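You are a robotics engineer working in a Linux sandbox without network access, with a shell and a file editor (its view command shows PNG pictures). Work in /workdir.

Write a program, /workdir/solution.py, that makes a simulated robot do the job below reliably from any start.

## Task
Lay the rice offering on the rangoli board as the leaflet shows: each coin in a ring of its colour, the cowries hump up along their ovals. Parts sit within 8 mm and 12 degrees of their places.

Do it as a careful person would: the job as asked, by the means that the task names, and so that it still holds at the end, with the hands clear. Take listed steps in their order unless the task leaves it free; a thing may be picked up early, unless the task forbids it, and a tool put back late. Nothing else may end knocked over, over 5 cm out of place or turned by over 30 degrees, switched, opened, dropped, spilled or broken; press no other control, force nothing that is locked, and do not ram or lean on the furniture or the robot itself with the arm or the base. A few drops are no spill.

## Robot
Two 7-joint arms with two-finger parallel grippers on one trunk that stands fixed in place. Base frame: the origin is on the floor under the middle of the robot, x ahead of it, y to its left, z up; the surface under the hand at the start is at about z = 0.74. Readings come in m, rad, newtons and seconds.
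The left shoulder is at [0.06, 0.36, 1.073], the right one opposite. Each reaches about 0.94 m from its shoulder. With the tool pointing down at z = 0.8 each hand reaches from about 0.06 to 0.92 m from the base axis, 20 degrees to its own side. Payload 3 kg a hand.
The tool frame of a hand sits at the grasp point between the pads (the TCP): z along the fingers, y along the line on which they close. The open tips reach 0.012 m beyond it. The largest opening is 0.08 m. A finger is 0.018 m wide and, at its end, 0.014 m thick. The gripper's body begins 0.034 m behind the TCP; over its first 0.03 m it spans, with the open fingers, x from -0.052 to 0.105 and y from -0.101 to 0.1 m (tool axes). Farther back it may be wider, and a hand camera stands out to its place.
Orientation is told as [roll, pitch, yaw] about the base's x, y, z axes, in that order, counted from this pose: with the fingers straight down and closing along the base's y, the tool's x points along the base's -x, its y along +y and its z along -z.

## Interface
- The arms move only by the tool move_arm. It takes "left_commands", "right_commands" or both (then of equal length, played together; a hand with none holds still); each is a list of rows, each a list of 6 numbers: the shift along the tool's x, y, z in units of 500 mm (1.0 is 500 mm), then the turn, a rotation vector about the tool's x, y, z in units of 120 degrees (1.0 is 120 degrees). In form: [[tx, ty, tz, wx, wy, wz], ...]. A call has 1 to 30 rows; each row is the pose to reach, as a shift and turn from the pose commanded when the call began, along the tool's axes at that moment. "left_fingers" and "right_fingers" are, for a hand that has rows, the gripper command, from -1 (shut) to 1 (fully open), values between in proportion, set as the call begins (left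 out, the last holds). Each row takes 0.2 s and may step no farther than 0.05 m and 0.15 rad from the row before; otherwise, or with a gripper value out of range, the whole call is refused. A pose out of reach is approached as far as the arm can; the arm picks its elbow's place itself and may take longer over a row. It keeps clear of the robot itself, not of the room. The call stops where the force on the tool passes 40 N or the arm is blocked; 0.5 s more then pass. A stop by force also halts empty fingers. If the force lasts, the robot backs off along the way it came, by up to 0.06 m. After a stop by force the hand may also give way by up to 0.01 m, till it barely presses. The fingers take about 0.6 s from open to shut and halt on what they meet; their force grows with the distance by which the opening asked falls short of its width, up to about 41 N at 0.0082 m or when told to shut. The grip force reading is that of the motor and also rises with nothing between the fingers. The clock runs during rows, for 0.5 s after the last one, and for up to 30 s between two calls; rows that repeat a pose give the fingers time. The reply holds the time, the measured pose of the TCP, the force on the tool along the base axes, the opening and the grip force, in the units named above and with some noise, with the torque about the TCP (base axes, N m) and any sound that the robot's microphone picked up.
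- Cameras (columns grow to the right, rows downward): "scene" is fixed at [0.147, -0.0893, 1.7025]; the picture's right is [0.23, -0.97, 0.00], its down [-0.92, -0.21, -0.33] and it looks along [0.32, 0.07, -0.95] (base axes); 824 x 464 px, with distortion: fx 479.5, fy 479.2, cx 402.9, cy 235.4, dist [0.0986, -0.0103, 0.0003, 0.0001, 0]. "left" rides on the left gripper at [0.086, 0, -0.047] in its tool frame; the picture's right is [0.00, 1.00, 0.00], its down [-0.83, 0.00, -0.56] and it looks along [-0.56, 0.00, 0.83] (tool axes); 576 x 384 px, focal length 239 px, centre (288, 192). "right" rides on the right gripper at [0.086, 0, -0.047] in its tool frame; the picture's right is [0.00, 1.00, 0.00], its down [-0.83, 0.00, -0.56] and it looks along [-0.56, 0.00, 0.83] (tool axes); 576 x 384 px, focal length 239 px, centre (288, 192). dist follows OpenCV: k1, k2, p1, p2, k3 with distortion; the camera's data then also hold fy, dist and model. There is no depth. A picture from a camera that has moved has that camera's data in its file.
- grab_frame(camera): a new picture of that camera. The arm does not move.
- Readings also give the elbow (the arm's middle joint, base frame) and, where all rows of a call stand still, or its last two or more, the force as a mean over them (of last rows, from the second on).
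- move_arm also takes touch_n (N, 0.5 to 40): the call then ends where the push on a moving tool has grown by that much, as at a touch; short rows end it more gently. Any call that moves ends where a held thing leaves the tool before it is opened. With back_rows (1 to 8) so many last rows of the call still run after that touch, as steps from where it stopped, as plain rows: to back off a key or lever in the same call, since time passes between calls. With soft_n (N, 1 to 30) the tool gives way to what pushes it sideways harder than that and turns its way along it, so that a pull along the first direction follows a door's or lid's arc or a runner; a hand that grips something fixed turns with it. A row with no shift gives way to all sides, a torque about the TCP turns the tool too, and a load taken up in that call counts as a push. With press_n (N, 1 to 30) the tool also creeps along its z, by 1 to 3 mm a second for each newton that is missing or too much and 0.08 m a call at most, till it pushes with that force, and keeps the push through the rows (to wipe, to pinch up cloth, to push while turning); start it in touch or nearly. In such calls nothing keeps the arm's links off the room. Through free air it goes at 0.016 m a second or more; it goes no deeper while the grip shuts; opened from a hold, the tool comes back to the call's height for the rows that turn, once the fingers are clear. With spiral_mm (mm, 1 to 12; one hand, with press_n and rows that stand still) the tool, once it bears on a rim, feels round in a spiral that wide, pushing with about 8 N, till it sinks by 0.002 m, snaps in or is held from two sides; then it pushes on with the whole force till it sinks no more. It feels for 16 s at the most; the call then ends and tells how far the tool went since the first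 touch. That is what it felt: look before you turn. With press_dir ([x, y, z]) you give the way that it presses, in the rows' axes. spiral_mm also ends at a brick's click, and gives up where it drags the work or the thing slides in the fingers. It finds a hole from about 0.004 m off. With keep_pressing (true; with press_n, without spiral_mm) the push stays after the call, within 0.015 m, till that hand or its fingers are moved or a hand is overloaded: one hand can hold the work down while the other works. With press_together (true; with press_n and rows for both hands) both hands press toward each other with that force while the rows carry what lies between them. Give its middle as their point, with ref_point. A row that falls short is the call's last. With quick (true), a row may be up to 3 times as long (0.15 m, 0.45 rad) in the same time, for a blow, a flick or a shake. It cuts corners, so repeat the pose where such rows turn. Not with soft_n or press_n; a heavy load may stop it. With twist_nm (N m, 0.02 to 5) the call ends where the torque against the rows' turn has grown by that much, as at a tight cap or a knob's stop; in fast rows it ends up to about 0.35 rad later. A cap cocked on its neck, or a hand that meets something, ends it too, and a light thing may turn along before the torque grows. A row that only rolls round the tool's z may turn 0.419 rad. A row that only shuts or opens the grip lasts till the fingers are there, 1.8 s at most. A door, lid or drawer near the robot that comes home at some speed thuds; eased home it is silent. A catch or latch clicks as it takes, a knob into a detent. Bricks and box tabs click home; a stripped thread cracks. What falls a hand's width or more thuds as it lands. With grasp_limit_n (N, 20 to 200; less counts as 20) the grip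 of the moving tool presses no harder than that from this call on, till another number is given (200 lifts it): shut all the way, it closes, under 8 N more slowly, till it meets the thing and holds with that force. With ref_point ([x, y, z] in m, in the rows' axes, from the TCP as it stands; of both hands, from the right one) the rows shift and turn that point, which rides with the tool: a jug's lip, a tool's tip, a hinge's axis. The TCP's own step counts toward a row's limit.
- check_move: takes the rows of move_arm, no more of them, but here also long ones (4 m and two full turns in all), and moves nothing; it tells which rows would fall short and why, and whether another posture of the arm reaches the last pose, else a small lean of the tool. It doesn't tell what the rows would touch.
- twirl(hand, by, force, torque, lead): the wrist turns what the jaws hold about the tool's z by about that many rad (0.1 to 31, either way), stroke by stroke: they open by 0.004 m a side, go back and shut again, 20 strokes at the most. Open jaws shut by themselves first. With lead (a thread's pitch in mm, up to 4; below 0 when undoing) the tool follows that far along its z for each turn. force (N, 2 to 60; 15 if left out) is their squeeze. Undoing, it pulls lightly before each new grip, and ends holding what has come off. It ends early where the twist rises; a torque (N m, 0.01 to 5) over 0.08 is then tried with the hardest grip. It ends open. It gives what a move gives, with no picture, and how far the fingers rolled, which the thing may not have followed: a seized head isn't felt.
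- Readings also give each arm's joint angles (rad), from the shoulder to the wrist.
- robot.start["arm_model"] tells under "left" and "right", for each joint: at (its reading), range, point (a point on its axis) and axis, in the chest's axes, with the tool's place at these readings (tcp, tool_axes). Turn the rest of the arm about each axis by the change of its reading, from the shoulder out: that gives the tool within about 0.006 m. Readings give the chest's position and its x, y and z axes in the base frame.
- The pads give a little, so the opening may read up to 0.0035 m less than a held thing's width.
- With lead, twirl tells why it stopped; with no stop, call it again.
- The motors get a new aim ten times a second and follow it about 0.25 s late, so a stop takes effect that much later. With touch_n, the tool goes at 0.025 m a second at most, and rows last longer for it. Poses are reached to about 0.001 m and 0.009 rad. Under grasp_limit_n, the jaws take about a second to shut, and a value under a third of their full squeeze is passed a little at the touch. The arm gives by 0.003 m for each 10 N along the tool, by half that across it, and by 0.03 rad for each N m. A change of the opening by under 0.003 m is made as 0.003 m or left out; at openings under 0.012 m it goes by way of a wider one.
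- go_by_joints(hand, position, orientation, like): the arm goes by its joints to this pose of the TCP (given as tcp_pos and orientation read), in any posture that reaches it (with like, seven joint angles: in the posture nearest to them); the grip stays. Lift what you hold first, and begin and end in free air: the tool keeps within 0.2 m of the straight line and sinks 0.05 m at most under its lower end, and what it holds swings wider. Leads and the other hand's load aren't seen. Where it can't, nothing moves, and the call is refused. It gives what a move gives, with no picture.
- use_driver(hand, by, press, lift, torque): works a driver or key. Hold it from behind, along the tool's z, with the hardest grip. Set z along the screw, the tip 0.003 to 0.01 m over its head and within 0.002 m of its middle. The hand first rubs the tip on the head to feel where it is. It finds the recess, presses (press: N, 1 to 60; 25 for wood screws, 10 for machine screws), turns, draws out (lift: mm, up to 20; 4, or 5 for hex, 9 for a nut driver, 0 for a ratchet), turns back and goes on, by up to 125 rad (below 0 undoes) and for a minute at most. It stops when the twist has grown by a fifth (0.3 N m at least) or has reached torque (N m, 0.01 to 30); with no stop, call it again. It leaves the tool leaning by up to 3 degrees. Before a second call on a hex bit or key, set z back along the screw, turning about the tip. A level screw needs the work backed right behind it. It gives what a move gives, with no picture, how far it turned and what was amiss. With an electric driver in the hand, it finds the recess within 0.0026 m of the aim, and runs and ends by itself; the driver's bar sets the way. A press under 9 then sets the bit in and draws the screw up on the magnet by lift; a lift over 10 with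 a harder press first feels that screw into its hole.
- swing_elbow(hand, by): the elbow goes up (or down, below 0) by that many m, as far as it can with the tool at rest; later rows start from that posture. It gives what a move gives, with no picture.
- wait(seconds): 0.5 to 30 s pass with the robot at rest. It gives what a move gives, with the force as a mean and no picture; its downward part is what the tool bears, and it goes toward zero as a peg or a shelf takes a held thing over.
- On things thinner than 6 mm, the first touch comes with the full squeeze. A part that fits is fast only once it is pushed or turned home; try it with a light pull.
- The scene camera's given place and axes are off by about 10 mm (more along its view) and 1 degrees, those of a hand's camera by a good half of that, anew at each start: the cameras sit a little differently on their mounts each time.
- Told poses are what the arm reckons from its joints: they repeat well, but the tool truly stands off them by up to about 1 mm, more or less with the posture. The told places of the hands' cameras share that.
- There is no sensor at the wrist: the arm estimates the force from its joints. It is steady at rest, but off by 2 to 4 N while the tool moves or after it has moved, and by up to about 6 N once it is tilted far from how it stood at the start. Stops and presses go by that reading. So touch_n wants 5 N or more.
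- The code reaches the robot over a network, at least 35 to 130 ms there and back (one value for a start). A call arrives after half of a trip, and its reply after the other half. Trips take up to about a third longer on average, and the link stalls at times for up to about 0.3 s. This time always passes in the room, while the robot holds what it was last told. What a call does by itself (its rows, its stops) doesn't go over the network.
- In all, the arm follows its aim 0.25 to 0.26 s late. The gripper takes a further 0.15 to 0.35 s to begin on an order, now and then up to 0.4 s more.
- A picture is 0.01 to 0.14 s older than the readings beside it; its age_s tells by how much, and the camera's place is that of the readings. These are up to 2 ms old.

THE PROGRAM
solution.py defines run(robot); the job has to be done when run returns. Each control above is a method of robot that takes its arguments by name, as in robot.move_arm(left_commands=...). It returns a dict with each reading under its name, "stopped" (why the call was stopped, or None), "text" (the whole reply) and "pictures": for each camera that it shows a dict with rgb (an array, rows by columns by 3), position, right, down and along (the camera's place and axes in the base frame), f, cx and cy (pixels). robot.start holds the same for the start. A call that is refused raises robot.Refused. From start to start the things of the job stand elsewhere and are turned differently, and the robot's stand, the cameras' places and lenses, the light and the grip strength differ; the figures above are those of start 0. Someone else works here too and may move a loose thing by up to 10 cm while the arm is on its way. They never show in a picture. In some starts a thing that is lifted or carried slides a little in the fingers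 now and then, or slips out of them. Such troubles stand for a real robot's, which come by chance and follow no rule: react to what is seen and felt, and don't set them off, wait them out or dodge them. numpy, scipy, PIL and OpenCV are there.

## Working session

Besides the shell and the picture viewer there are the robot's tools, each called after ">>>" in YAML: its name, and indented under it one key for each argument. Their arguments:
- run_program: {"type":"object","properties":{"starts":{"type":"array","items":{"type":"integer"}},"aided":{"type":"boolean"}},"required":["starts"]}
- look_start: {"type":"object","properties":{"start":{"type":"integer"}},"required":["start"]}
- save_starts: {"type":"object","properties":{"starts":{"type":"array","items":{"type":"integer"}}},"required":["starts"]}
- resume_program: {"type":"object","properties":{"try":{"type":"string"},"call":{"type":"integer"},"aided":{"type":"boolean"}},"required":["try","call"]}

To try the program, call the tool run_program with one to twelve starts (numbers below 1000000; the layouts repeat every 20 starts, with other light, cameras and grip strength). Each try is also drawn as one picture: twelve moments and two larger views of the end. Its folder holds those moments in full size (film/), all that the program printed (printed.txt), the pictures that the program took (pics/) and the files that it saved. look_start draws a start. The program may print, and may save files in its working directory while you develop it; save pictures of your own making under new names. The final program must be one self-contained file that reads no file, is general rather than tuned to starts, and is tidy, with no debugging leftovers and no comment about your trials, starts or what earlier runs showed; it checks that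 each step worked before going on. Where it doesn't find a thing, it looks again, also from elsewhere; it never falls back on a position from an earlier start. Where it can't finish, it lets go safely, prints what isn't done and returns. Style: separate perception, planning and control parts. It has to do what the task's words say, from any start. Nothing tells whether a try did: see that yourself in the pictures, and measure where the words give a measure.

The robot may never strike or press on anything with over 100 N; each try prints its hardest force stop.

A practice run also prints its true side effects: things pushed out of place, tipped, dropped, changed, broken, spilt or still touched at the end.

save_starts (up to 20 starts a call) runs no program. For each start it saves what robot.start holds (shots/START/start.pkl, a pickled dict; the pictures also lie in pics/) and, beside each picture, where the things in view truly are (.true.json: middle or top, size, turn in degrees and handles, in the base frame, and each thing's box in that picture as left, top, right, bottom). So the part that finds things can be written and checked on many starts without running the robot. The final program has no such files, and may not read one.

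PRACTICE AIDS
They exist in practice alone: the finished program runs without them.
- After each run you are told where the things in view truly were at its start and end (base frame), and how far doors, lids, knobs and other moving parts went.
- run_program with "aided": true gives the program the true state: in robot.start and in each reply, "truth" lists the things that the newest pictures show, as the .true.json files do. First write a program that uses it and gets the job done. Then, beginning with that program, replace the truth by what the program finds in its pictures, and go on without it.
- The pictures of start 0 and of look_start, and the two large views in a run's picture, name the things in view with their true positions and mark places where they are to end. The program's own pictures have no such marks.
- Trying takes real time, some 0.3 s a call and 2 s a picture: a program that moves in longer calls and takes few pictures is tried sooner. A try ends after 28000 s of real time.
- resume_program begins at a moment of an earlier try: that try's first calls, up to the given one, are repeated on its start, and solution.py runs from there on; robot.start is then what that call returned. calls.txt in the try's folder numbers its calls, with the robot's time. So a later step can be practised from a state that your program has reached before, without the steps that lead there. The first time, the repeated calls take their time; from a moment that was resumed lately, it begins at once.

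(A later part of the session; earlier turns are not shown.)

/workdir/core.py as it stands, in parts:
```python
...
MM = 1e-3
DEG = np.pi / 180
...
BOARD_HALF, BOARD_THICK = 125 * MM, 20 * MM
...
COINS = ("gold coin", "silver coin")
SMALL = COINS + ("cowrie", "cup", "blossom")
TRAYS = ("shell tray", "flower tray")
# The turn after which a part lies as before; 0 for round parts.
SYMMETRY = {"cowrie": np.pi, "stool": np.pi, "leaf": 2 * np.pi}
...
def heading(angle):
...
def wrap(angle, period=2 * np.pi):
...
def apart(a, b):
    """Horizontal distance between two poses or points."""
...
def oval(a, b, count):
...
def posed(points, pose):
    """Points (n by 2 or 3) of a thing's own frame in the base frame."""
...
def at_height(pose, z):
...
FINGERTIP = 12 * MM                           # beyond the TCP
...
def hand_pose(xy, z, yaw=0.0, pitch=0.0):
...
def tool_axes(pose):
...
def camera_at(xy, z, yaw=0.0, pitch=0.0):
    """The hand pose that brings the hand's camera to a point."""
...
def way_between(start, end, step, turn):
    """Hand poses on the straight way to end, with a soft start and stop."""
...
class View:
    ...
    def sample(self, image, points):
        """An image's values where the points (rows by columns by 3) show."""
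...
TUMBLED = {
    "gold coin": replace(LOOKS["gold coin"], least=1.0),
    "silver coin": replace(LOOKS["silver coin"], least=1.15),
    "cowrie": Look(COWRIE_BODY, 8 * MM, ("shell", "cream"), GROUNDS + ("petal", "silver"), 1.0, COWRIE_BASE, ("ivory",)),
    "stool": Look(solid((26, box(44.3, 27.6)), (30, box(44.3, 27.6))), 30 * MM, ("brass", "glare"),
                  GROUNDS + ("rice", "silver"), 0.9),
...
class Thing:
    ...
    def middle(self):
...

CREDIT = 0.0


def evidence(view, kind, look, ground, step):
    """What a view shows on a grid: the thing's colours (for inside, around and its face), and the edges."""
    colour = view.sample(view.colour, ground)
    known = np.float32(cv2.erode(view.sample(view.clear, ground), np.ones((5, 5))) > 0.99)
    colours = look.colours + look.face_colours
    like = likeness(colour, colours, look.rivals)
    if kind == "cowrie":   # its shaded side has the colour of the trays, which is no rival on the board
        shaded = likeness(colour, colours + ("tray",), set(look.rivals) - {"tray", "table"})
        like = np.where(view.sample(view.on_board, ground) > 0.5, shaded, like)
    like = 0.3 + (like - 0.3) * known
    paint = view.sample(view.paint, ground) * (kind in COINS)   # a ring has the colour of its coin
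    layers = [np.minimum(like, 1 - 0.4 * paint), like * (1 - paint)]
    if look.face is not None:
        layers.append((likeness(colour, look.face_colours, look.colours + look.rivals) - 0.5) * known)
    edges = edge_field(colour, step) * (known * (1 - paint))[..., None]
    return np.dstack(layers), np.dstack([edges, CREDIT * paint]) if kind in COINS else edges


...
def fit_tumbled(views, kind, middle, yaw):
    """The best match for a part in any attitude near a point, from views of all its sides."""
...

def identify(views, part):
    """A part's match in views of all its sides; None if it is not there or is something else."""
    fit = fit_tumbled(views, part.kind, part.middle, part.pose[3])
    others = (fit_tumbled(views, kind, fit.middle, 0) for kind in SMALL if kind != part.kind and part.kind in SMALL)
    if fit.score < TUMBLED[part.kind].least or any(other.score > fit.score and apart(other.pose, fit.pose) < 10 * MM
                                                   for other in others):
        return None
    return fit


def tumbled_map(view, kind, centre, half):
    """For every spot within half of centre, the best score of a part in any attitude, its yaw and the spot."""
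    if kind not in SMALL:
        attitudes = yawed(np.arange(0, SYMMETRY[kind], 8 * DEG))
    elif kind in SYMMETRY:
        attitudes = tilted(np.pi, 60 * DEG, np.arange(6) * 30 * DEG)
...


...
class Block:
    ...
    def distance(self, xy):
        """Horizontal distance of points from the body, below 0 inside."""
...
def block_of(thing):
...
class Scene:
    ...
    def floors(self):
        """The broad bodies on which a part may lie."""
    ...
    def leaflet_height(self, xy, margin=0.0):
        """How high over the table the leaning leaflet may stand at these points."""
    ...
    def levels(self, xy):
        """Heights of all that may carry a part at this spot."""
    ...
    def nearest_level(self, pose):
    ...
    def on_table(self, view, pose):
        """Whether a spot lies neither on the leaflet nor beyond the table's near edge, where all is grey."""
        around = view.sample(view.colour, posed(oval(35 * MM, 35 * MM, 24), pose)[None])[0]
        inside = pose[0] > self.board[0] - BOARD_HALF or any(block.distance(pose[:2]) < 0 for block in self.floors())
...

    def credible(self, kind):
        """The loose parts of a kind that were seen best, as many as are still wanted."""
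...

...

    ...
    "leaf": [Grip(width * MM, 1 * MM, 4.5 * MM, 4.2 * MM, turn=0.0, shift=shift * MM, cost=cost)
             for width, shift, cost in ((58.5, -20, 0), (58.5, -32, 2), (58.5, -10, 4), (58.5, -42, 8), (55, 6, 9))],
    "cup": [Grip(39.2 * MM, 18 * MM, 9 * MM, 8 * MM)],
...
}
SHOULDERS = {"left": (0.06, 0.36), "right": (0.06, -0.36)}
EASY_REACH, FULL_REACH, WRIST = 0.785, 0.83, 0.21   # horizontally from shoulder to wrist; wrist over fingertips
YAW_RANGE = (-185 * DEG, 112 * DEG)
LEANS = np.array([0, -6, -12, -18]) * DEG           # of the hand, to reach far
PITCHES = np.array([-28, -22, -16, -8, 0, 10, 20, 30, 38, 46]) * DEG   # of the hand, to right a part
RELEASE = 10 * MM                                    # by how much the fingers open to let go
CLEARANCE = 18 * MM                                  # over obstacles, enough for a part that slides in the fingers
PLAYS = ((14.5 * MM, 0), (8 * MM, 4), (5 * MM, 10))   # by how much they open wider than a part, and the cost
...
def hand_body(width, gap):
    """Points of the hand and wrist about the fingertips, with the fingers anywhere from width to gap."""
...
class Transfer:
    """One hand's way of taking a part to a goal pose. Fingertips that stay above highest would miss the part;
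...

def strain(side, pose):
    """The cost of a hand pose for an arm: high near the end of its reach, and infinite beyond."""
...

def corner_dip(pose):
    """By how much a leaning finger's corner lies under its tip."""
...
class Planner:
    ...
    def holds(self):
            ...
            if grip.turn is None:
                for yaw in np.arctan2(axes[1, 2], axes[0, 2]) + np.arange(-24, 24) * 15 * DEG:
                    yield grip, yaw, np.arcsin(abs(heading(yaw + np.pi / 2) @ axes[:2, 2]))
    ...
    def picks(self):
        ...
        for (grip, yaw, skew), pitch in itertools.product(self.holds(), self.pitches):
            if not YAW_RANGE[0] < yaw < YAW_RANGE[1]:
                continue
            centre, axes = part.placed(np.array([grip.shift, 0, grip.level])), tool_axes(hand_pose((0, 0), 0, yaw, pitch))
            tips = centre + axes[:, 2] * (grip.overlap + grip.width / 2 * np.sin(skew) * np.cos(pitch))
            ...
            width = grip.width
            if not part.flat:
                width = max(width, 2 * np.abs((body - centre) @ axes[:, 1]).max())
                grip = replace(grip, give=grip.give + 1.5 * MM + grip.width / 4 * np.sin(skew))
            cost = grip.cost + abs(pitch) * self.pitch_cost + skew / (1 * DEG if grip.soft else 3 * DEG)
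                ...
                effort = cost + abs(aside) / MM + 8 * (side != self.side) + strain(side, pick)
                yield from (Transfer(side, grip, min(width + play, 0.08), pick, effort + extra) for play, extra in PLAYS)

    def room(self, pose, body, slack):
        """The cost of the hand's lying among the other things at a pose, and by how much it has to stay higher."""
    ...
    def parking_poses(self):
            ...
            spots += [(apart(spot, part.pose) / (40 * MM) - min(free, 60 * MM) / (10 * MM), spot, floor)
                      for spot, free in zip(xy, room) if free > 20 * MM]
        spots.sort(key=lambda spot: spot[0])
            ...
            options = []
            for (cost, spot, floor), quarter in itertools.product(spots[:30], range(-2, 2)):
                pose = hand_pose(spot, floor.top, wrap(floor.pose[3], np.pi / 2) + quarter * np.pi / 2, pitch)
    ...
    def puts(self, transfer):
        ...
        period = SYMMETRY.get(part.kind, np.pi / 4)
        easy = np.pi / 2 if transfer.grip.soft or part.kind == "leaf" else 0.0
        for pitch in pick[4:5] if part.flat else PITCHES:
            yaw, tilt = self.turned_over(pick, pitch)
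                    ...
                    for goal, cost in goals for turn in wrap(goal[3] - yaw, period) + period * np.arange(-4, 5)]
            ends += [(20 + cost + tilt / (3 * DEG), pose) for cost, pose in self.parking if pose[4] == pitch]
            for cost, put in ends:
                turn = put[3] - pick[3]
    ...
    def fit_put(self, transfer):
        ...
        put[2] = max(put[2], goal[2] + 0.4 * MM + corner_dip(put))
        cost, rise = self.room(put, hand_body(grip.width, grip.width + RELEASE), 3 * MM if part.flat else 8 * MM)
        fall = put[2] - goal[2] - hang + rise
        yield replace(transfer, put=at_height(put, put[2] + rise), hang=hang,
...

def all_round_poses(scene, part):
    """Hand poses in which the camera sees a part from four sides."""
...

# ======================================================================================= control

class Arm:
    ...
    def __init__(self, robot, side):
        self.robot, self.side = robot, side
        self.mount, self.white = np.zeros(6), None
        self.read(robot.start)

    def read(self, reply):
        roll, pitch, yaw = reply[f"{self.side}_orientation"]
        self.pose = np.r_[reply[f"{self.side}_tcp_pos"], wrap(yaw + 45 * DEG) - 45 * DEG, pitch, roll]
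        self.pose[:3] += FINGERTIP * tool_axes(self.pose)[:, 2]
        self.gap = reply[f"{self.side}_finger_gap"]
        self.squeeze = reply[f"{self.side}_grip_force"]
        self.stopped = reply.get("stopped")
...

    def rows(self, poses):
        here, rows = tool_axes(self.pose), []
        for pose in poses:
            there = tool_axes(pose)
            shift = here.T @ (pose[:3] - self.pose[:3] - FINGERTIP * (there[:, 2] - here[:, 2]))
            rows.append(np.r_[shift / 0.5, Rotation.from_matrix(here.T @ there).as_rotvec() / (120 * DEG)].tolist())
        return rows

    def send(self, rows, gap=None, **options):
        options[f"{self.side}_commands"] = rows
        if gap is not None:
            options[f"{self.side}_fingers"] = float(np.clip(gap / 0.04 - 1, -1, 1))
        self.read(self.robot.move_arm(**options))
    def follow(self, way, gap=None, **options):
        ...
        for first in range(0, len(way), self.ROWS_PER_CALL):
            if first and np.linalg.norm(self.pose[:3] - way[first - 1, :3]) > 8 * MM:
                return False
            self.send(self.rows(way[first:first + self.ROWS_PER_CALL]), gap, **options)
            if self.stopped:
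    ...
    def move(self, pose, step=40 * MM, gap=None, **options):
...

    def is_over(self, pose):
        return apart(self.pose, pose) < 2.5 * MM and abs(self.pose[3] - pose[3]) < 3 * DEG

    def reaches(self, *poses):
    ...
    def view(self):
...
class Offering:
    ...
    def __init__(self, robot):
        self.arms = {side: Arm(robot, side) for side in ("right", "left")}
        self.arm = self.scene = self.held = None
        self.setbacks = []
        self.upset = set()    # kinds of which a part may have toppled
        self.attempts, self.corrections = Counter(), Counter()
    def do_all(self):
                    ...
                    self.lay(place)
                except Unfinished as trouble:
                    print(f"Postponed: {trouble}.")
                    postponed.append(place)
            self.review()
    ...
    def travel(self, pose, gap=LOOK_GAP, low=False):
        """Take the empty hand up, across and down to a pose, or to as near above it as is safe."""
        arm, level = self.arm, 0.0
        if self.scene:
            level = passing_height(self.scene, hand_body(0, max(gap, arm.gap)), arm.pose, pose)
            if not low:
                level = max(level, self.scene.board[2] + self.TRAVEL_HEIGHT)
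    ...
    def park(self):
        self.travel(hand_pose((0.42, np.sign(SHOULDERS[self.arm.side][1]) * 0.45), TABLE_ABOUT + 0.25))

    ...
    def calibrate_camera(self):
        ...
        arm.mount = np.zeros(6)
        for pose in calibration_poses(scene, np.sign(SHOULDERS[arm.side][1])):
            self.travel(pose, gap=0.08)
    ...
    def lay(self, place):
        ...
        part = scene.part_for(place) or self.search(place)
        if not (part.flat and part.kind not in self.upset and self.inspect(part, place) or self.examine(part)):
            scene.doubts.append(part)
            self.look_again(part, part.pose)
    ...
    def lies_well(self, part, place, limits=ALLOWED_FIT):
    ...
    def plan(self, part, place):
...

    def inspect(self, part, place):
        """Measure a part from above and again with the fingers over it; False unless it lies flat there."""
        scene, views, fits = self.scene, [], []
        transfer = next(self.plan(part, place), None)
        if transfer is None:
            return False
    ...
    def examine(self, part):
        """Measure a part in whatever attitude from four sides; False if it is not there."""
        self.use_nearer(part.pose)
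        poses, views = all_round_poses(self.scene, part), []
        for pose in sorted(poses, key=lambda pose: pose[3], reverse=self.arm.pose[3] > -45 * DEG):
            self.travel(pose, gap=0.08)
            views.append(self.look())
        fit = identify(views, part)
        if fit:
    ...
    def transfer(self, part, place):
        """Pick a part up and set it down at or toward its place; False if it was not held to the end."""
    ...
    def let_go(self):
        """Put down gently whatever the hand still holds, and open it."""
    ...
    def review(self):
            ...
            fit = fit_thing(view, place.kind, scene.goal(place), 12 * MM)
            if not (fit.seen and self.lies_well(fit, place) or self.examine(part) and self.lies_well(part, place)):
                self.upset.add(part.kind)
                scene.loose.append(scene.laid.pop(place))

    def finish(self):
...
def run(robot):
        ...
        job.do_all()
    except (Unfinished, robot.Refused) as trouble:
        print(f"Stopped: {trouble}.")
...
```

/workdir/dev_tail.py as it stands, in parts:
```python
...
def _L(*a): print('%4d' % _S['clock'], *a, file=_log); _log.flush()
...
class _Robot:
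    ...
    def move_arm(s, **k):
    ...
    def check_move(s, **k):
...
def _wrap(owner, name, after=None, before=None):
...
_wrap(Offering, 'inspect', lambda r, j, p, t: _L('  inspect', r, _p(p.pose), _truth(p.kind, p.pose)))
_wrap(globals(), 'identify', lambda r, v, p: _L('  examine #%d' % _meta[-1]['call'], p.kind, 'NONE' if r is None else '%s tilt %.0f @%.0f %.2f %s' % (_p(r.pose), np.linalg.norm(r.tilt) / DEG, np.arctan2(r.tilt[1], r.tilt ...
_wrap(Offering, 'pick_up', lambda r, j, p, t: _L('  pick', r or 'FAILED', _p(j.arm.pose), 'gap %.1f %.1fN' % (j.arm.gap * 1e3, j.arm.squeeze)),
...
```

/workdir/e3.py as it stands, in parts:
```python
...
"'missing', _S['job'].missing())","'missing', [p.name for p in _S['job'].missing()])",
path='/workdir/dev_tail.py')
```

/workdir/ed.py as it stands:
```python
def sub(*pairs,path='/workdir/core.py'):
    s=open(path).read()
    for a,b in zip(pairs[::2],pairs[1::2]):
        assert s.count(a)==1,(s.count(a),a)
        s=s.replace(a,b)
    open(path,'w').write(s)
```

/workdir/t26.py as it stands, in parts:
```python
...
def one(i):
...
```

```bash
cd /workdir && cp core.py v/core_024.py
python - <<'E'
from ed import sub
def cut(a,b,new):
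    s=open('core.py').read(); i=s.index(a); j=s.index(b,i); open('core.py','w').write(s[:i]+new+s[j:])
# paint credit
sub('''CREDIT = 0.0


''','','np.dstack([edges, CREDIT * paint]) if kind in COINS else edges','np.dstack([edges, 0.5 * paint]) if kind in COINS else edges',
'''    paint = view.sample(view.paint, ground) * (kind in COINS)   # a ring has the colour of its coin
''','''    paint = view.sample(view.paint, ground) * (kind in COINS)   # a ring hides the edge of a coin of its colour
''')
# table edge
cut('''        around = view.sample(view.colour, posed(oval(35''','''    def credible''','''        around = oval(30 * MM, 30 * MM, 24)
        nearer = view.sample(view.colour, posed(around[around[:, 0] < 0], np.r_[pose[:3], 0])[None])[0]
        inside = pose[0] > self.board[0] - BOARD_HALF or any(block.distance(pose[:2]) < 0 for block in self.floors())
        return not self.leaflet_height(pose[:2]) and (inside or np.mean(np.abs(nearer[:, 0]) > 0.15) > 0.6)

''')
# twist
sub('''SHOULDERS = {"left": (0.06, 0.36), "right": (0.06, -0.36)}
''','''SIGNS = {"left": 1, "right": -1}
SHOULDERS = {side: np.array([0.06, 0.36 * sign]) for side, sign in SIGNS.items()}
''','''YAW_RANGE = (-185 * DEG, 112 * DEG)
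''','''TWIST_RANGE = (-200 * DEG, 112 * DEG)               # of an arm's last joint
''','''PITCHES = np.array([-28, -22, -16, -8, 0, 10, 20, 30, 38, 46]) * DEG   # of the hand, to right a part
''','''PITCHES = np.array([-34, -28, -22, -16, -8, 0, 10, 20, 30, 38, 46, 58, 68, 76]) * DEG   # of the hand, to right a part
TIPPING = 76 * DEG                                   # let go at a greater tilt, a blossom may roll onto its head
''')
cut('def strain(','def corner_dip','''def arm_direction(side, xy):
    x, y = xy[:2] - SHOULDERS[side]
    return np.arctan2(y, x)


def strain(side, pose):
    """The cost of a hand pose for an arm: high near the end of its reach, and infinite beyond."""
    wrist = pose[:2] + WRIST * np.sin(pose[4]) * heading(pose[3])
    reach, twist = apart(wrist, SHOULDERS[side]), SIGNS[side] * (pose[3] - arm_direction(side, wrist))
    if reach > FULL_REACH or not TWIST_RANGE[0] < twist < TWIST_RANGE[1]:
        return np.inf
    return reach / 2 + max(reach - EASY_REACH, 0) / (3 * MM)


''')
sub('''            if not YAW_RANGE[0] < yaw < YAW_RANGE[1]:
                continue
''','',
'''                yield from (Transfer(side, grip, min(width + play, 0.08), pick, effort + extra) for play, extra in PLAYS)
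''','''                for play, extra in PLAYS if effort < np.inf else ():
                    yield Transfer(side, grip, min(width + play, 0.08), pick, effort + extra)
''','np.arange(-24, 24) * 15 * DEG','np.arange(-28, 29) * 15 * DEG',
'itertools.product(spots[:30], range(-2, 2))','itertools.product(spots[:40], range(-2, 3))',
'if free > 20 * MM]','if free > 14 * MM]',
'''        easy = np.pi / 2 if transfer.grip.soft or part.kind == "leaf" else 0.0
''','''        easy = -SIGNS[transfer.side] * np.pi / 2 if transfer.grip.soft or part.kind == "leaf" else 0.0
''',
'''            ends += [(20 + cost + tilt / (3 * DEG), pose) for cost, pose in self.parking if pose[4] == pitch]
''','''            tilt_cost = tilt / (3 * DEG) + transfer.grip.soft * max(tilt - TIPPING, 0) / (0.4 * DEG)
            ends += [(20 + cost + tilt_cost, pose) for cost, pose in self.parking if pose[4] == pitch]
''',
'''        cost, rise = self.room(put, hand_body(grip.width, grip.width + RELEASE), 3 * MM if part.flat else 8 * MM)
''','''        slack = 3 * MM if part.flat else 20 * MM if grip.soft else 8 * MM
        cost, rise = self.room(put, hand_body(grip.width, grip.width + RELEASE), slack)
''','((58.5, -20, 0), (58.5, -32, 2), (58.5, -10, 4), (58.5, -42, 8), (55, 6, 9))]',
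'''((58.5, -20, 0), (58.5, -32, 2), (58.5, -10, 4), (58.5, -42, 8), (55, 6, 9),
                                        (49, 20, 18))]''')
cut('def all_round_poses','# ======================================================================================= control','''def all_round_poses(scene, part, side):
    """Hand poses in which the camera sees a part from four sides."""
    z = max(scene.board[2], part.middle[2] - 10 * MM) + 135 * MM
    yaws = arm_direction(side, part.pose) + SIGNS[side] * np.array([90, 0, -90, -180]) * DEG
    return [camera_at(part.pose[:2] - 0.1 * heading(yaw), z, yaw) for yaw in yaws]


''')
sub('''        poses, views = all_round_poses(self.scene, part), []
        for pose in sorted(poses, key=lambda pose: pose[3], reverse=self.arm.pose[3] > -45 * DEG):
''','''        poses, views = all_round_poses(self.scene, part, self.arm.side), []
        for pose in min(poses, poses[::-1], key=lambda poses: abs(poses[0][3] - self.arm.pose[3])):
''')
sub('''        self.pose = np.r_[reply[f"{self.side}_tcp_pos"], wrap(yaw + 45 * DEG) - 45 * DEG, pitch, roll]
''','''        position, twist = np.array(reply[f"{self.side}_tcp_pos"]), reply[f"{self.side}_joint angles"][6]
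        about = arm_direction(self.side, position) + SIGNS[self.side] * twist
        self.pose = np.r_[position, about + wrap(yaw - about), pitch, roll]
''','np.sign(SHOULDERS[self.arm.side][1]) * 0.45','SIGNS[self.arm.side] * 0.45','np.sign(SHOULDERS[arm.side][1])','SIGNS[arm.side]')
E
cat > solution.py <<'E'
from core import *
E
cat core.py > solution.py; cat >> solution.py <<'E'


def run(robot):
    arm = Arm(robot, "right")
    def st(tag, r=None): print(tag, np.round(arm.pose[:3] * 1e3), np.round(arm.pose[3:] / DEG), r and np.round(np.array(r['right_joint angles']) / DEG), r and r['right_elbow'])
    def now(tag): r = robot.wait(seconds=.5); arm.read(r); st(tag, r)
    def chk(tag, rows): print(tag, robot.check_move(right_commands=rows)['text'][:230])
    arm.move(hand_pose((.5, -.25), .93, -90 * DEG)); now('-90')
    way = way_between(arm.pose, hand_pose((.5, -.25), .93, 190 * DEG), .3, 1.0); rows = arm.rows(way); chk('wrapped', rows)
    for r, p in zip(rows, way): r[5] = -(p[3] - arm.pose[3]) / (120 * DEG)
    chk('unwrapped', rows)
    arm.move(way[-1]); now('190')
    for p in (46, 68, 76):
        arm.move(hand_pose((.48, -.1), .88, 180 * DEG, p * DEG)); now('pitch')
    arm.move(hand_pose((.42, -.14), .88, -10 * DEG, -28 * DEG)); now('b')
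    arm.move(hand_pose((.42, -.14), .88, -150 * DEG, 0)); now('twisted')
    arm.move(hand_pose((.42, -.14), .88, -94 * DEG, 46 * DEG)); now('c')
    arm.move(hand_pose((.42, -.14), .91, -4 * DEG, -28 * DEG)); now('d')
    r = robot.swing_elbow(hand='right', by=.3); print(r['text'][:300]); now('swung')
    arm.move(hand_pose((.42, -.14), .91, -4 * DEG, -28 * DEG)); now('d')
    r = robot.move_arm(right_commands=[[0, 0, 0, 0, 0, 0]]); print(r['text'])
E
```

```text
(no output)
```

>>> run_program:
  starts: [92]
  aided: true

```text
start 92: the program ran to its end; ended at 42 s after 27 calls; force stops 0; side effects: none; picture: runs/025_start92/film.png
truly, at the start (base frame, m): painted rangoli board middle [0.493, -0.076, 0.75], turned -94.0 degrees; large gold coin middle [0.387, 0.216, 0.755], turned -90.0 degrees; large gold coin middle [0.491, 0.216, 0.755], turned -90.0 degrees; large silver coin middle [0.543, 0.216, 0.755], turned -90.0 degrees; large silver coin middle [0.439, 0.216, 0.755], turned -90.0 degrees; large money cowrie middle [0.387, 0.145, 0.753], turned -90.0 degrees; large money cowrie middle [0.439, 0.144, 0.753], turned 90.0 degrees; large money cowrie middle [0.491, 0.145, 0.753], turned -90.0 degrees; large money cowrie middle [0.543, 0.144, 0.753], turned 90.0 degrees; double jasmine blossom middle [0.414, -0.373, 0.753], turned -79.0 degrees; double jasmine blossom middle [0.423, -0.42, 0.753], turned -79.0 degrees; oblong brass stool middle [0.557, -0.34, 0.76], turned -79.0 degrees; narrow betel leaf middle [0.486, -0.353, 0.754], turned -79.0 degrees; heaped rice cup middle [0.404, -0.32, 0.759], turned -79.0 degrees; coin and shell tray middle [0.465, 0.18, 0.747], turned -90.0 degrees; leaf and flower tray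 middle [0.49, -0.352, 0.748], turned -79.0 degrees
truly, at the end (base frame, m): painted rangoli board middle [0.493, -0.076, 0.75], turned -94.0 degrees; large gold coin middle [0.387, 0.216, 0.755], turned -90.0 degrees; large gold coin middle [0.491, 0.216, 0.755], turned -90.0 degrees; large silver coin middle [0.543, 0.216, 0.755], turned -90.0 degrees; large silver coin middle [0.439, 0.216, 0.755], turned -90.0 degrees; large money cowrie middle [0.387, 0.145, 0.753], turned -90.0 degrees; large money cowrie middle [0.439, 0.144, 0.753], turned 90.0 degrees; large money cowrie middle [0.491, 0.145, 0.753], turned -90.0 degrees; large money cowrie middle [0.543, 0.144, 0.753], turned 90.0 degrees; double jasmine blossom middle [0.414, -0.373, 0.753], turned -79.0 degrees; double jasmine blossom middle [0.423, -0.42, 0.753], turned -79.0 degrees; oblong brass stool middle [0.557, -0.34, 0.76], turned -79.0 degrees; narrow betel leaf middle [0.486, -0.353, 0.754], turned -79.0 degrees; heaped rice cup middle [0.404, -0.32, 0.759], turned -79.0 degrees; coin and shell tray middle [0.465, 0.18, 0.747], turned -90.0 degrees; leaf and flower tray middle [0.49, -0.352, 0.748], turned -79.0 degrees
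 [ -4.  -5.  18. 145.   3.  39. 102.] [0.1139, -0.3379, 1.394]
wrapped right hand would fall short: row 5, 6, 7 (row 5: joint 2, 7 at its end (1 is at the shoulder); short by 0.002 m and 1.431 rad; another posture of the arm reaches the last pose)
unwrapped every row is in reach
190 [ 501. -250.  931.] [190.   0.   0.] [   9.   -4.    5.  145.    0.   39. -176.] [0.1161, -0.344, 1.3939]
pitch [ 479. -100.  880.] [180.  46.   0.] [  10.    6.   23.  145. -116.   28.  -39.] [0.1629, -0.3079, 1.379]
pitch [ 480. -100.  880.] [180.  68.  -0.] [  16.   10.   27.  151. -129.   57.  -20.] [0.1719, -0.289, 1.3711]
pitch [ 480. -100.  880.] [181.  76.   1.] [  16.   14.   30.  153. -131.   71.  -17.] [0.19, -0.281, 1.3619]
b [ 465. -110.  880.] [132.  50.   0.] [ 14.  15.  34. 136. -69.  65. -34.] [0.1952, -0.2799, 1.359]
twisted [ 465. -110.  880.] [132.  50.   0.] [ 14.  15.  34. 136. -69.  65. -34.] [0.1952, -0.2799, 1.359]
c [ 465. -110.  880.] [132.  50.   0.] [ 14.  15.  34. 136. -69.  65. -34.] [0.1952, -0.2799, 1.359]
d [ 465. -110.  880.] [132.  50.   0.] [ 14.  15.  34. 136. -69.  65. -34.] [0.1952, -0.2799, 1.359]
clock: 37.9
left_tcp_pos: [0.4809, 0.0648, 0.9968]
left_orientation: [0.0, 0.0, 0.002]
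left_contact_force: [1.4, 0.2, -1.1]
left_moment: [0.02, 0.09, 0.1]
left_finger_gap: 0.0798
left_grip_force: 0.1
left_joint angles: [0.532, -0.009, 0.079, 2.283, 0.0, 0.866, 0.613]
left_elbow: [0.1249, 0.314, 1.38
swung [ 465. -110.  880.] [132.  50.   0.] [ 14.  15.  34. 136. -69.  65. -34.] [0.1952, -0.2799, 1.359]
d [ 465. -110.  880.] [132.  50.   0.] [ 14.  15.  34. 136. -69.  65. -34.] [0.1952, -0.2799, 1.359]
clock: 41.7
left_tcp_pos: [0.4809, 0.0648, 0.9968]
left_orientation: [0.0, 0.0, 0.002]
left_contact_force: [1.4, 0.2, -1.1]
left_mean force: [1.38, 0.33, -1.16]
left_moment: [0.01, 0.09, 0.1]
left_finger_gap: 0.0798
left_grip_force: 0.1
left_joint angles: [0.532, -0.009, 0.079, 2.283, 0.0, 0.866, 0.613]
left_elbow: [0.1249, 0.314, 1.3899]
right_tcp_pos: [0.4584, -0.1036, 0.8874]
right_orientation: [0.002, 0.869, 2.304]
right_contact_force: [-1.6, -2.3, 0.4]
right_mean force: [-1.56, -2.36, 0.3]
right_moment: [0.26, 0.06, 0.24]
right_finger_gap: 0.08
right_grip_force: 0.0
right_joint angles: [0.239, 0.269, 0.595, 2.372, -1.203, 1.143, -0.59]
right_elbow: [0.1952, -0.2799, 1.359]
right joints allow a turn about the tool's z of: [2.618, -2.967]
chest position: [-0.0001, -0.0001, 1.0729]
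chest axes: [[1.0, 0.0, 0.0], [0.0, 1.0, 0.0], [0.0, 0.0, 1.0]]
```

```bash
cd /workdir && python - <<'E'
from ed import sub
def cut(a,b,new):
    s=open('core.py').read(); i=s.index(a); j=s.index(b,i); open('core.py','w').write(s[:i]+new+s[j:])
cut('    def rows(self, poses):','    def send(','''    def rows(self, poses):
        here, rows, turn = tool_axes(self.pose), [], np.zeros(3)
        for pose in poses:
            there = tool_axes(pose)
            shift = here.T @ (pose[:3] - self.pose[:3] - FINGERTIP * (there[:, 2] - here[:, 2]))
            before, turn = turn, Rotation.from_matrix(here.T @ there).as_rotvec()
            if turn @ before < -np.pi:   # past half a turn, keep turning the same way round
                turn *= 1 - 2 * np.pi / np.linalg.norm(turn)
            rows.append(np.r_[shift / 0.5, turn / (120 * DEG)].tolist())
        return rows

''')
E
cat core.py > solution.py; cat >> solution.py <<'E'


def run(robot):
    left = Arm(robot, "left"); left.move(hand_pose((.42, .45), .99))
    arm = Arm(robot, "right"); mv = robot.move_arm; last = {}
    def send(rows, gap=None, **o):
        r = mv(right_commands=rows); arm.read(r); last['r'] = r
    arm.send = send
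    def go(tag, pose):
        ok = arm.reaches(pose); arm.move(pose); r = last['r']
        print(tag, ok, np.round(arm.pose[:3] * 1e3), np.round(arm.pose[3:] / DEG), np.round(np.array(r['right_joint angles']) / DEG), r['stopped'], [l[:200] for l in r['text'].split('\n') if not l.startswith(('left', 'right_', 'ch', 'clock', 'right joints'))])
    go('a', hand_pose((.48, -.1), .88, 180 * DEG, 76 * DEG))
    go('b', hand_pose((.42, -.14), .88, -10 * DEG, -28 * DEG))
    go('tw', hand_pose((.42, -.14), .86, -180 * DEG, 0))
    go('c', hand_pose((.42, -.14), .86, -94 * DEG, 46 * DEG))
    go('d', hand_pose((.42, -.14), .86, -4 * DEG, -28 * DEG))
    go('e', hand_pose((.42, -.14), .95, -4 * DEG, 0))
    go('f', hand_pose((.42, -.14), .86, 0, 76 * DEG))
    go('g', hand_pose((.42, -.14), .86, 90 * DEG, 76 * DEG))
    go('h', hand_pose((.42, -.14), .86, 90 * DEG, -34 * DEG))
    go('i', hand_pose((.42, -.14), .86, 180 * DEG, 76 * DEG))
    go('j', hand_pose((.42, -.14), .86, -60 * DEG, 76 * DEG))
    go('k', hand_pose((.42, -.45), .99))
E
```

```text
(no output)
```

>>> run_program:
  starts: [92]
  aided: true

```text
start 92: the program ran to its end; ended at 82 s after 33 calls; force stops 0; side effects: none; picture: runs/026_start92/film.png
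truly, at the start (base frame, m): painted rangoli board middle [0.493, -0.076, 0.75], turned -94.0 degrees; large gold coin middle [0.387, 0.216, 0.755], turned -90.0 degrees; large gold coin middle [0.491, 0.216, 0.755], turned -90.0 degrees; large silver coin middle [0.543, 0.216, 0.755], turned -90.0 degrees; large silver coin middle [0.439, 0.216, 0.755], turned -90.0 degrees; large money cowrie middle [0.387, 0.145, 0.753], turned -90.0 degrees; large money cowrie middle [0.439, 0.144, 0.753], turned 90.0 degrees; large money cowrie middle [0.491, 0.145, 0.753], turned -90.0 degrees; large money cowrie middle [0.543, 0.144, 0.753], turned 90.0 degrees; double jasmine blossom middle [0.414, -0.373, 0.753], turned -79.0 degrees; double jasmine blossom middle [0.423, -0.42, 0.753], turned -79.0 degrees; oblong brass stool middle [0.557, -0.34, 0.76], turned -79.0 degrees; narrow betel leaf middle [0.486, -0.353, 0.754], turned -79.0 degrees; heaped rice cup middle [0.404, -0.32, 0.759], turned -79.0 degrees; coin and shell tray middle [0.465, 0.18, 0.747], turned -90.0 degrees; leaf and flower tray middle [0.49, -0.352, 0.748], turned -79.0 degrees
truly, at the end (base frame, m): painted rangoli board middle [0.493, -0.076, 0.75], turned -94.0 degrees; large gold coin middle [0.387, 0.216, 0.755], turned -90.0 degrees; large gold coin middle [0.491, 0.216, 0.755], turned -90.0 degrees; large silver coin middle [0.543, 0.216, 0.755], turned -90.0 degrees; large silver coin middle [0.439, 0.216, 0.755], turned -90.0 degrees; large money cowrie middle [0.387, 0.145, 0.753], turned -90.0 degrees; large money cowrie middle [0.439, 0.144, 0.753], turned 90.0 degrees; large money cowrie middle [0.491, 0.145, 0.753], turned -90.0 degrees; large money cowrie middle [0.543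, 0.144, 0.753], turned 90.0 degrees; double jasmine blossom middle [0.414, -0.373, 0.753], turned -79.0 degrees; double jasmine blossom middle [0.423, -0.42, 0.753], turned -79.0 degrees; oblong brass stool middle [0.557, -0.34, 0.76], turned -79.0 degrees; narrow betel leaf middle [0.486, -0.353, 0.754], turned -79.0 degrees; heaped rice cup middle [0.404, -0.32, 0.759], turned -79.0 degrees; leaf and flower tray middle [0.49, -0.352, 0.748], turned -79.0 degrees; coin and shell tray middle [0.465, 0.18, 0.747], turned -90.0 degrees
a True [ 480. -101.  880.] [180.  76.   1.] [  28.   13.   18.  152. -131.   69.  -15.] None []
b True [ 420. -139.  880.] [-10. -28.  -0.] [ -3.  -4.  33. 157. -73.  16. 109.] None []
tw False [ 420. -140.  865.] [-139.   -6.   -0.] [-59. -99.  86. 140.  87. 102. 119.] None ['right hand out of reach, approached as far as the arm can: row 3 (row 3: joint 2, 7 at its end (1 is at the shoulder); short by 0.001 m and 0.052 rad)']
c True [ 420. -141.  860.] [-94.  46.   0.] [-69. -70.  93. 157. 119. 102.  47.] None []
d True [ 419. -140.  860.] [ -4. -28.   0.] [-38. -81. 101. 156. 102.  50. -12.] None []
e True [ 420. -140.  950.] [-4.  0. -0.] [-52. -68.  78. 144.  67.  80. -12.] None []
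f True [ 420. -140.  860.] [ 1. 76.  1.] [-116.  -66.  123.   92.   46.  133.  -15.] None []
g True [ 421. -140.  860.] [91. 76.  1.] [-77. -58. 125. 114.  -7.  87. -48.] None []
h True [ 419. -140.  861.] [ 90. -34.  -0.] [ -87.   -3.  114.  153.   78.   34. -134.] None []
i True [ 421. -140.  860.] [180.  76.   0.] [ -48.  -45.  110.  157. -120.   36.   18.] None []
j True [ 421. -141.  861.] [-61.  76.  -0.] [-116.  -51.  119.  130.   85.  121.   11.] None []
k True [ 421. -450.  990.] [-0.  0. -0.] [-81. -57.  63. 152.  52.  72. -54.] None []
```

```bash
cd /workdir && cat runs/026_start92/printed.txt
```

```text
a True [ 480. -101.  880.] [180.  76.   1.] [  28.   13.   18.  152. -131.   69.  -15.] None []
b True [ 420. -139.  880.] [-10. -28.  -0.] [ -3.  -4.  33. 157. -73.  16. 109.] None []
tw False [ 420. -140.  865.] [-139.   -6.   -0.] [-59. -99.  86. 140.  87. 102. 119.] None ['right hand out of reach, approached as far as the arm can: row 3 (row 3: joint 2, 7 at its end (1 is at the shoulder); short by 0.001 m and 0.052 rad)']
c True [ 420. -141.  860.] [-94.  46.   0.] [-69. -70.  93. 157. 119. 102.  47.] None []
d True [ 419. -140.  860.] [ -4. -28.   0.] [-38. -81. 101. 156. 102.  50. -12.] None []
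e True [ 420. -140.  950.] [-4.  0. -0.] [-52. -68.  78. 144.  67.  80. -12.] None []
f True [ 420. -140.  860.] [ 1. 76.  1.] [-116.  -66.  123.   92.   46.  133.  -15.] None []
g True [ 421. -140.  860.] [91. 76.  1.] [-77. -58. 125. 114.  -7.  87. -48.] None []
h True [ 419. -140.  861.] [ 90. -34.  -0.] [ -87.   -3.  114.  153.   78.   34. -134.] None []
i True [ 421. -140.  860.] [180.  76.   0.] [ -48.  -45.  110.  157. -120.   36.   18.] None []
j True [ 421. -141.  861.] [-61.  76.  -0.] [-116.  -51.  119.  130.   85.  121.   11.] None []
k True [ 421. -450.  990.] [-0.  0. -0.] [-81. -57.  63. 152.  52.  72. -54.] None []
```

```bash
cd /workdir && python - <<'E'
from ed import sub
def cut(a,b,new):
    s=open('core.py').read(); i=s.index(a); j=s.index(b,i); open('core.py','w').write(s[:i]+new+s[j:])
sub('''TRAYS = ("shell tray", "flower tray")
''','''TOPPLING = ("cowrie", "cup", "blossom")   # parts that can come to rest on their side or head
TRAYS = ("shell tray", "flower tray")
''','''SMALL = COINS + ("cowrie", "cup", "blossom")
TOPPLING = ("cowrie", "cup", "blossom")   # parts that can come to rest on their side or head
''','''TOPPLING = ("cowrie", "cup", "blossom")   # parts that can come to rest on their side or head
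SMALL = COINS + TOPPLING
''')
cut('def identify(','def tumbled_map','''def identify(views, part, floor):
    """A part's match in views of all its sides; None if it is not there or is something else."""
    def outdoes(other):
        return (other.score > fit.score and apart(other.pose, fit.pose) < 10 * MM
                and block_of(other).pose[2] > floor - 4 * MM)

    fit = fit_tumbled(views, part.kind, part.middle, part.pose[3])
    others = (fit_tumbled(views, kind, fit.middle, 0) for kind in SMALL if kind != part.kind and part.kind in SMALL)
    return None if fit.score < TUMBLED[part.kind].least or any(map(outdoes, others)) else fit


''')
sub('fit = identify(views, part)','fit = identify(views, part, self.scene.levels(part.pose[:2])[0])')
sub('''        if not (part.flat and part.kind not in self.upset and self.inspect(part, place) or self.examine(part)):
''','''        if not self.measure(part, place):
''','''    def inspect(self, part, place):
        """Measure a part from above and again with the fingers over it; False unless it lies flat there."""
        scene, views, fits = self.scene, [], []
        transfer = next(self.plan(part, place), None)
''','''    def measure(self, part, place):
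        """Take a close look at a part, from all sides if it may not lie flat; False if it is not there."""
        missed = any(block_of(part).distance(pose[:2]) < 0 for pose in self.setbacks)
        if missed or not part.flat or part.kind in self.upset and part.kind in TOPPLING:
            return self.examine(part) or self.inspect(part, place)
        return self.inspect(part, place) or self.examine(part)

    def inspect(self, part, place):
        """Measure a part from above and again with the fingers over it; False unless it lies flat there."""
        scene, views, fits = self.scene, [], []
        if not part.flat:
            part.pose, part.tilt = at_height(part.pose, scene.nearest_level(part.pose)), None
        transfer = next(self.plan(part, place), None)
''','''        if not part.flat:
            part.tilt = np.zeros(3)   # how it has settled remains to be seen
''','''        if not part.flat:   # how it has settled remains to be seen
            part.tilt = np.zeros(3) if part.kind in TOPPLING else None
''','''            if not (fit.seen and self.lies_well(fit, place) or self.examine(part) and self.lies_well(part, place)):
                self.upset.add(part.kind)
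                scene.loose.append(scene.laid.pop(place))
''','''            if not (fit.seen and self.lies_well(fit, place)):
                self.upset.add(part.kind)
                if not (self.measure(part, place) and self.lies_well(part, place)):
                    scene.loose.append(scene.laid.pop(place))
''','''            if first and np.linalg.norm(self.pose[:3] - way[first - 1, :3]) > 8 * MM:
                return False
''','''            if first and np.any(np.abs(self.pose - way[first - 1]) > [5 * MM] * 3 + [1 * DEG] * 3):
                return False
''','''                except Unfinished as trouble:
                    print(f"Postponed: {trouble}.")
''','''                except self.troubles as trouble:
                    print(f"Postponed: {trouble}.")
                    self.let_go()
''','''        self.arm = self.scene = self.held = None
''','''        self.arm = self.scene = self.held = None
        self.troubles = (Unfinished, robot.Refused)
''','except (Unfinished, robot.Refused) as trouble','except job.troubles as trouble',
'''        position, twist = np.array(reply[f"{self.side}_tcp_pos"]), reply[f"{self.side}_joint angles"][6]
        about = arm_direction(self.side, position) + SIGNS[self.side] * twist
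''','''        position, self.joints = np.array(reply[f"{self.side}_tcp_pos"]), reply[f"{self.side}_joint angles"]
        about = arm_direction(self.side, position) + SIGNS[self.side] * self.joints[6]
''','''    def is_over(self, pose):
''','''    def raise_elbow(self):
        """An elbow that has swung out for some pose would stay there, and hem in later moves."""
        if abs(self.joints[2]) > 60 * DEG:
            self.read(self.robot.swing_elbow(hand=self.side, by=0.4))

    def is_over(self, pose):
''','''        arm, level = self.arm, 0.0
        if self.scene:
''','''        arm, level = self.arm, 0.0
        arm.raise_elbow()
        if self.scene:
''')
sub("_wrap(globals(), 'identify', lambda r, v, p:","_wrap(globals(), 'identify', lambda r, v, p, f:",
"""        return r
    def check_move(s, **k):""","""        for l in r['text'].split('\\n'):
            if 'out of reach' in l or 'clear of' in l: _L('     note', l[:220])
        return r
    def swing_elbow(s, **k):
        r = s.r.swing_elbow(**k); s.n += 1; _S['clock'] = r['clock']; _L('     swing', np.round(np.array(r[k['hand'] + '_joint angles']) / DEG)); return r
    def check_move(s, **k):""",path='dev_tail.py')
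E
grep -n "about + wrap" core.py; cat t26.py
```

```text
1233:        self.pose = np.r_[position, about + wrap(yaw - about), pitch, roll]
from t16 import *; import time,sys
from multiprocessing import Pool
S=pickle.load(open('scenes.pkl','rb'))
def one(i):
    sc,part,place,side=S[i]; t0=time.process_time(); t=cases[i]['t']
    P=Planner(sc,part,place,side,[]); x=next(iter(P)); res=P.turned_over(x.pick,x.put[4])[1]/DEG
    need=lowest(sc,hand_body(x.grip.width,x.opening),[x.pick],.0005,part)-x.pick[2]
    return '%d %s t%d p%.0f>%.0f r%.0f c%.0f%s f%.0f%s %.0fs'%(i,part.kind[:4],t['tilt'],x.pick[4]/DEG,x.put[4]/DEG,res,x.cost,' PARK'*int(apart(x.goal,sc.goal(place))>.005),(x.put[2]-x.goal[2]-x.hang)*1e3,' B%.1f'%(need*1e3) if need>0 else '',time.process_time()-t0)
if __name__=='__main__':
    print(' | '.join(Pool(2).map(one,sorted(S,key=lambda i:S[i][1].kind),1)))
```

```bash
cd /workdir && python - <<'E'
from ed import sub
def cut(a,b,new):
    s=open('core.py').read(); i=s.index(a); j=s.index(b,i); open('core.py','w').write(s[:i]+new+s[j:])
cut('        position, self.joints = np.array(reply','        self.pose[:3] += FINGERTIP','''        yaw = self.pose[3] + wrap(yaw - self.pose[3])   # counted on beyond half a turn
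        self.pose = np.r_[reply[f"{self.side}_tcp_pos"], yaw, pitch, roll]
''')
sub('''        self.mount, self.white = np.zeros(6), None
''','''        self.pose, self.mount, self.white = np.zeros(6), np.zeros(6), None
''','''        self.gap = reply[f"{self.side}_finger_gap"]
''','''        self.joints = reply[f"{self.side}_joint angles"]
        self.gap = reply[f"{self.side}_finger_gap"]
''')
E
time python t26.py
```

```text
8 blos t90 p10>-34 r61 c88 PARK f1 22s | 9 blos t180 p-16>68 r97 c140 PARK f6 29s | 24 blos t180 p-22>76 r80 c96 PARK f12 31s | 39 blos t180 p0>76 r103 c156 PARK f13 32s | 40 blos t90 p0>76 r14 c24 f0 5s | 59 blos t180 p68>-34 r80 c70 PARK f0 52s | 3 cowr t20 p-22>0 r5 c22 f5 5s | 4 cowr t28 p10>-16 r3 c24 f0 6s | 14 cowr t38 p-8>30 r1 c21 f2 4s | 18 cowr t20 p-22>0 r6 c21 f5 5s | 19 cowr t28 p10>-16 r1 c26 f4 9s | 20 cowr t26 p46>30 r14 c81 f0 B0.5 28s | 27 cowr t127 p38>-34 r63 c128 PARK f0 B0.5 20s | 34 cowr t122 p38>-34 r50 c48 PARK f0 26s | 35 cowr t11 p0>0 r0 c4 f0 0s | 52 cowr t26 p46>20 r7 c35 f0 16s | 76 cowr t11 p0>0 r0 c7 f0 0s | 78 cowr t122 p20>-28 r74 c50 PARK f0 24s | 89 cowr t27 p-16>0 r13 c24 f7 6s | 90 cowr t32 p-22>0 r10 c23 f7 5s | 7 cup t23 p0>20 r4 c3 f0 2s | 38 cup t84 p-22>58 r7 c9 f0 2s | 30 gold t17 p0>-16 r8 c30 f3 21s | 41 gold t18 p10>-8 r2 c23 f4 13s | 48 gold t19 p30>10 r6 c83 f0 B1.6 21s | 68 gold t29 p10>-16 r2 c6 f4 2s | 69 gold t23 p30>20 r20 c35 f0 19s | 88 gold t30 p20>38 r11 c14 f6 5s | 15 leaf t6 p0>-8 r2 c19 f3 4s | 37 leaf t8 p0>-8 r1 c10 f4 1s | 56 leaf t6 p20>20 r3 c12 f3 2s | 74 leaf t22 p-22>-16 r21 c32 f0 5s | 93 leaf t2 p0>0 r2 c10 f2 1s | 2 silv t32 p-8>20 r6 c19 f5 9s | 11 silv t28 p30>0 r2 c9 f0 2s | 17 silv t29 p20>-8 r3 c9 f2 3s | 43 silv t16 p30>10 r1 c8 f2 3s | 50 silv t9 p0>-8 r5 c6 f3 3s |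 51 silv t24 p20>-8 r3 c3 f2 2s | 61 silv t21 p-22>0 r1 c3 f1 2s | 5 stoo t17 p0>20 r5 c8 f0 0s | 29 stoo t11 p0>10 r3 c2 f0 0s | 47 stoo t21 p0>0 r12 c9 f0 0s | 87 stoo t12 p0>10 r17 c16 f0 1s
real	3m46.984s
user	7m28.193s
sys	0m0.684s
```

```bash
cd /workdir && python - <<'E'
from ed import sub
sub('transfer.grip.soft * max(tilt - TIPPING, 0) / (0.4 * DEG)','transfer.grip.soft * np.interp(tilt, TIPPING, (0, 50))',
'TIPPING = 76 * DEG                                   # let go at a greater tilt, a blossom may roll onto its head','TIPPING = (74 * DEG, 92 * DEG)   # tilts at which a blossom that is let go may roll onto its head, and surely will')
E
cat > t30.py <<'E'
from t26 import *; import cProfile,pstats
p=cProfile.Profile(); p.enable(); print(one(59),one(30)); p.disable(); pstats.Stats(p).sort_stats('cumtime').print_stats(16)
E
python t30.py | cut -c1-150 | grep -v "^$"
```

```text
59 blos t180 p68>-34 r80 c77 PARK f0 65s 30 gold t17 p0>-16 r8 c30 f3 27s
         77891018 function calls (77287332 primitive calls) in 91.904 seconds
   Ordered by: cumulative time
   List reduced from 189 to 16 due to restriction <16>
   ncalls  tottime  percall  cumtime  percall filename:lineno(function)
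        2    0.462    0.231   92.166   46.083 /workdir/t26.py:4(one)
 603682/4    0.088    0.000   86.513   21.628 {built-in method builtins.next}
        4    0.412    0.103   86.513   21.628 /workdir/core.py:1065(__iter__)
    32968    0.434    0.000   58.891    0.002 /workdir/core.py:1119(fit_pick)
    54866   10.316    0.000   47.331    0.001 /workdir/core.py:993(lowest)
    16732    0.152    0.000   42.634    0.003 /workdir/core.py:1109(room)
  1078418   12.265    0.000   27.804    0.000 /workdir/core.py:721(distance)
   574700    3.078    0.000   25.043    0.000 /workdir/core.py:1151(puts)
    16736    3.776    0.000   16.519    0.001 /workdir/core.py:979(hand_body)
  3293475    9.429    0.000    9.429    0.000 {method 'reduce' of 'numpy.ufunc' objects}
   920480    0.946    0.000    8.121    0.000 /workdir/core.py:981(ticks)
   859670    3.077    0.000    8.064    0.000 /workdir/core.py:1038(strain)
  1134880    0.451    0.000    6.155    0.000 {method 'max' of 'numpy.ndarray' objects}
```

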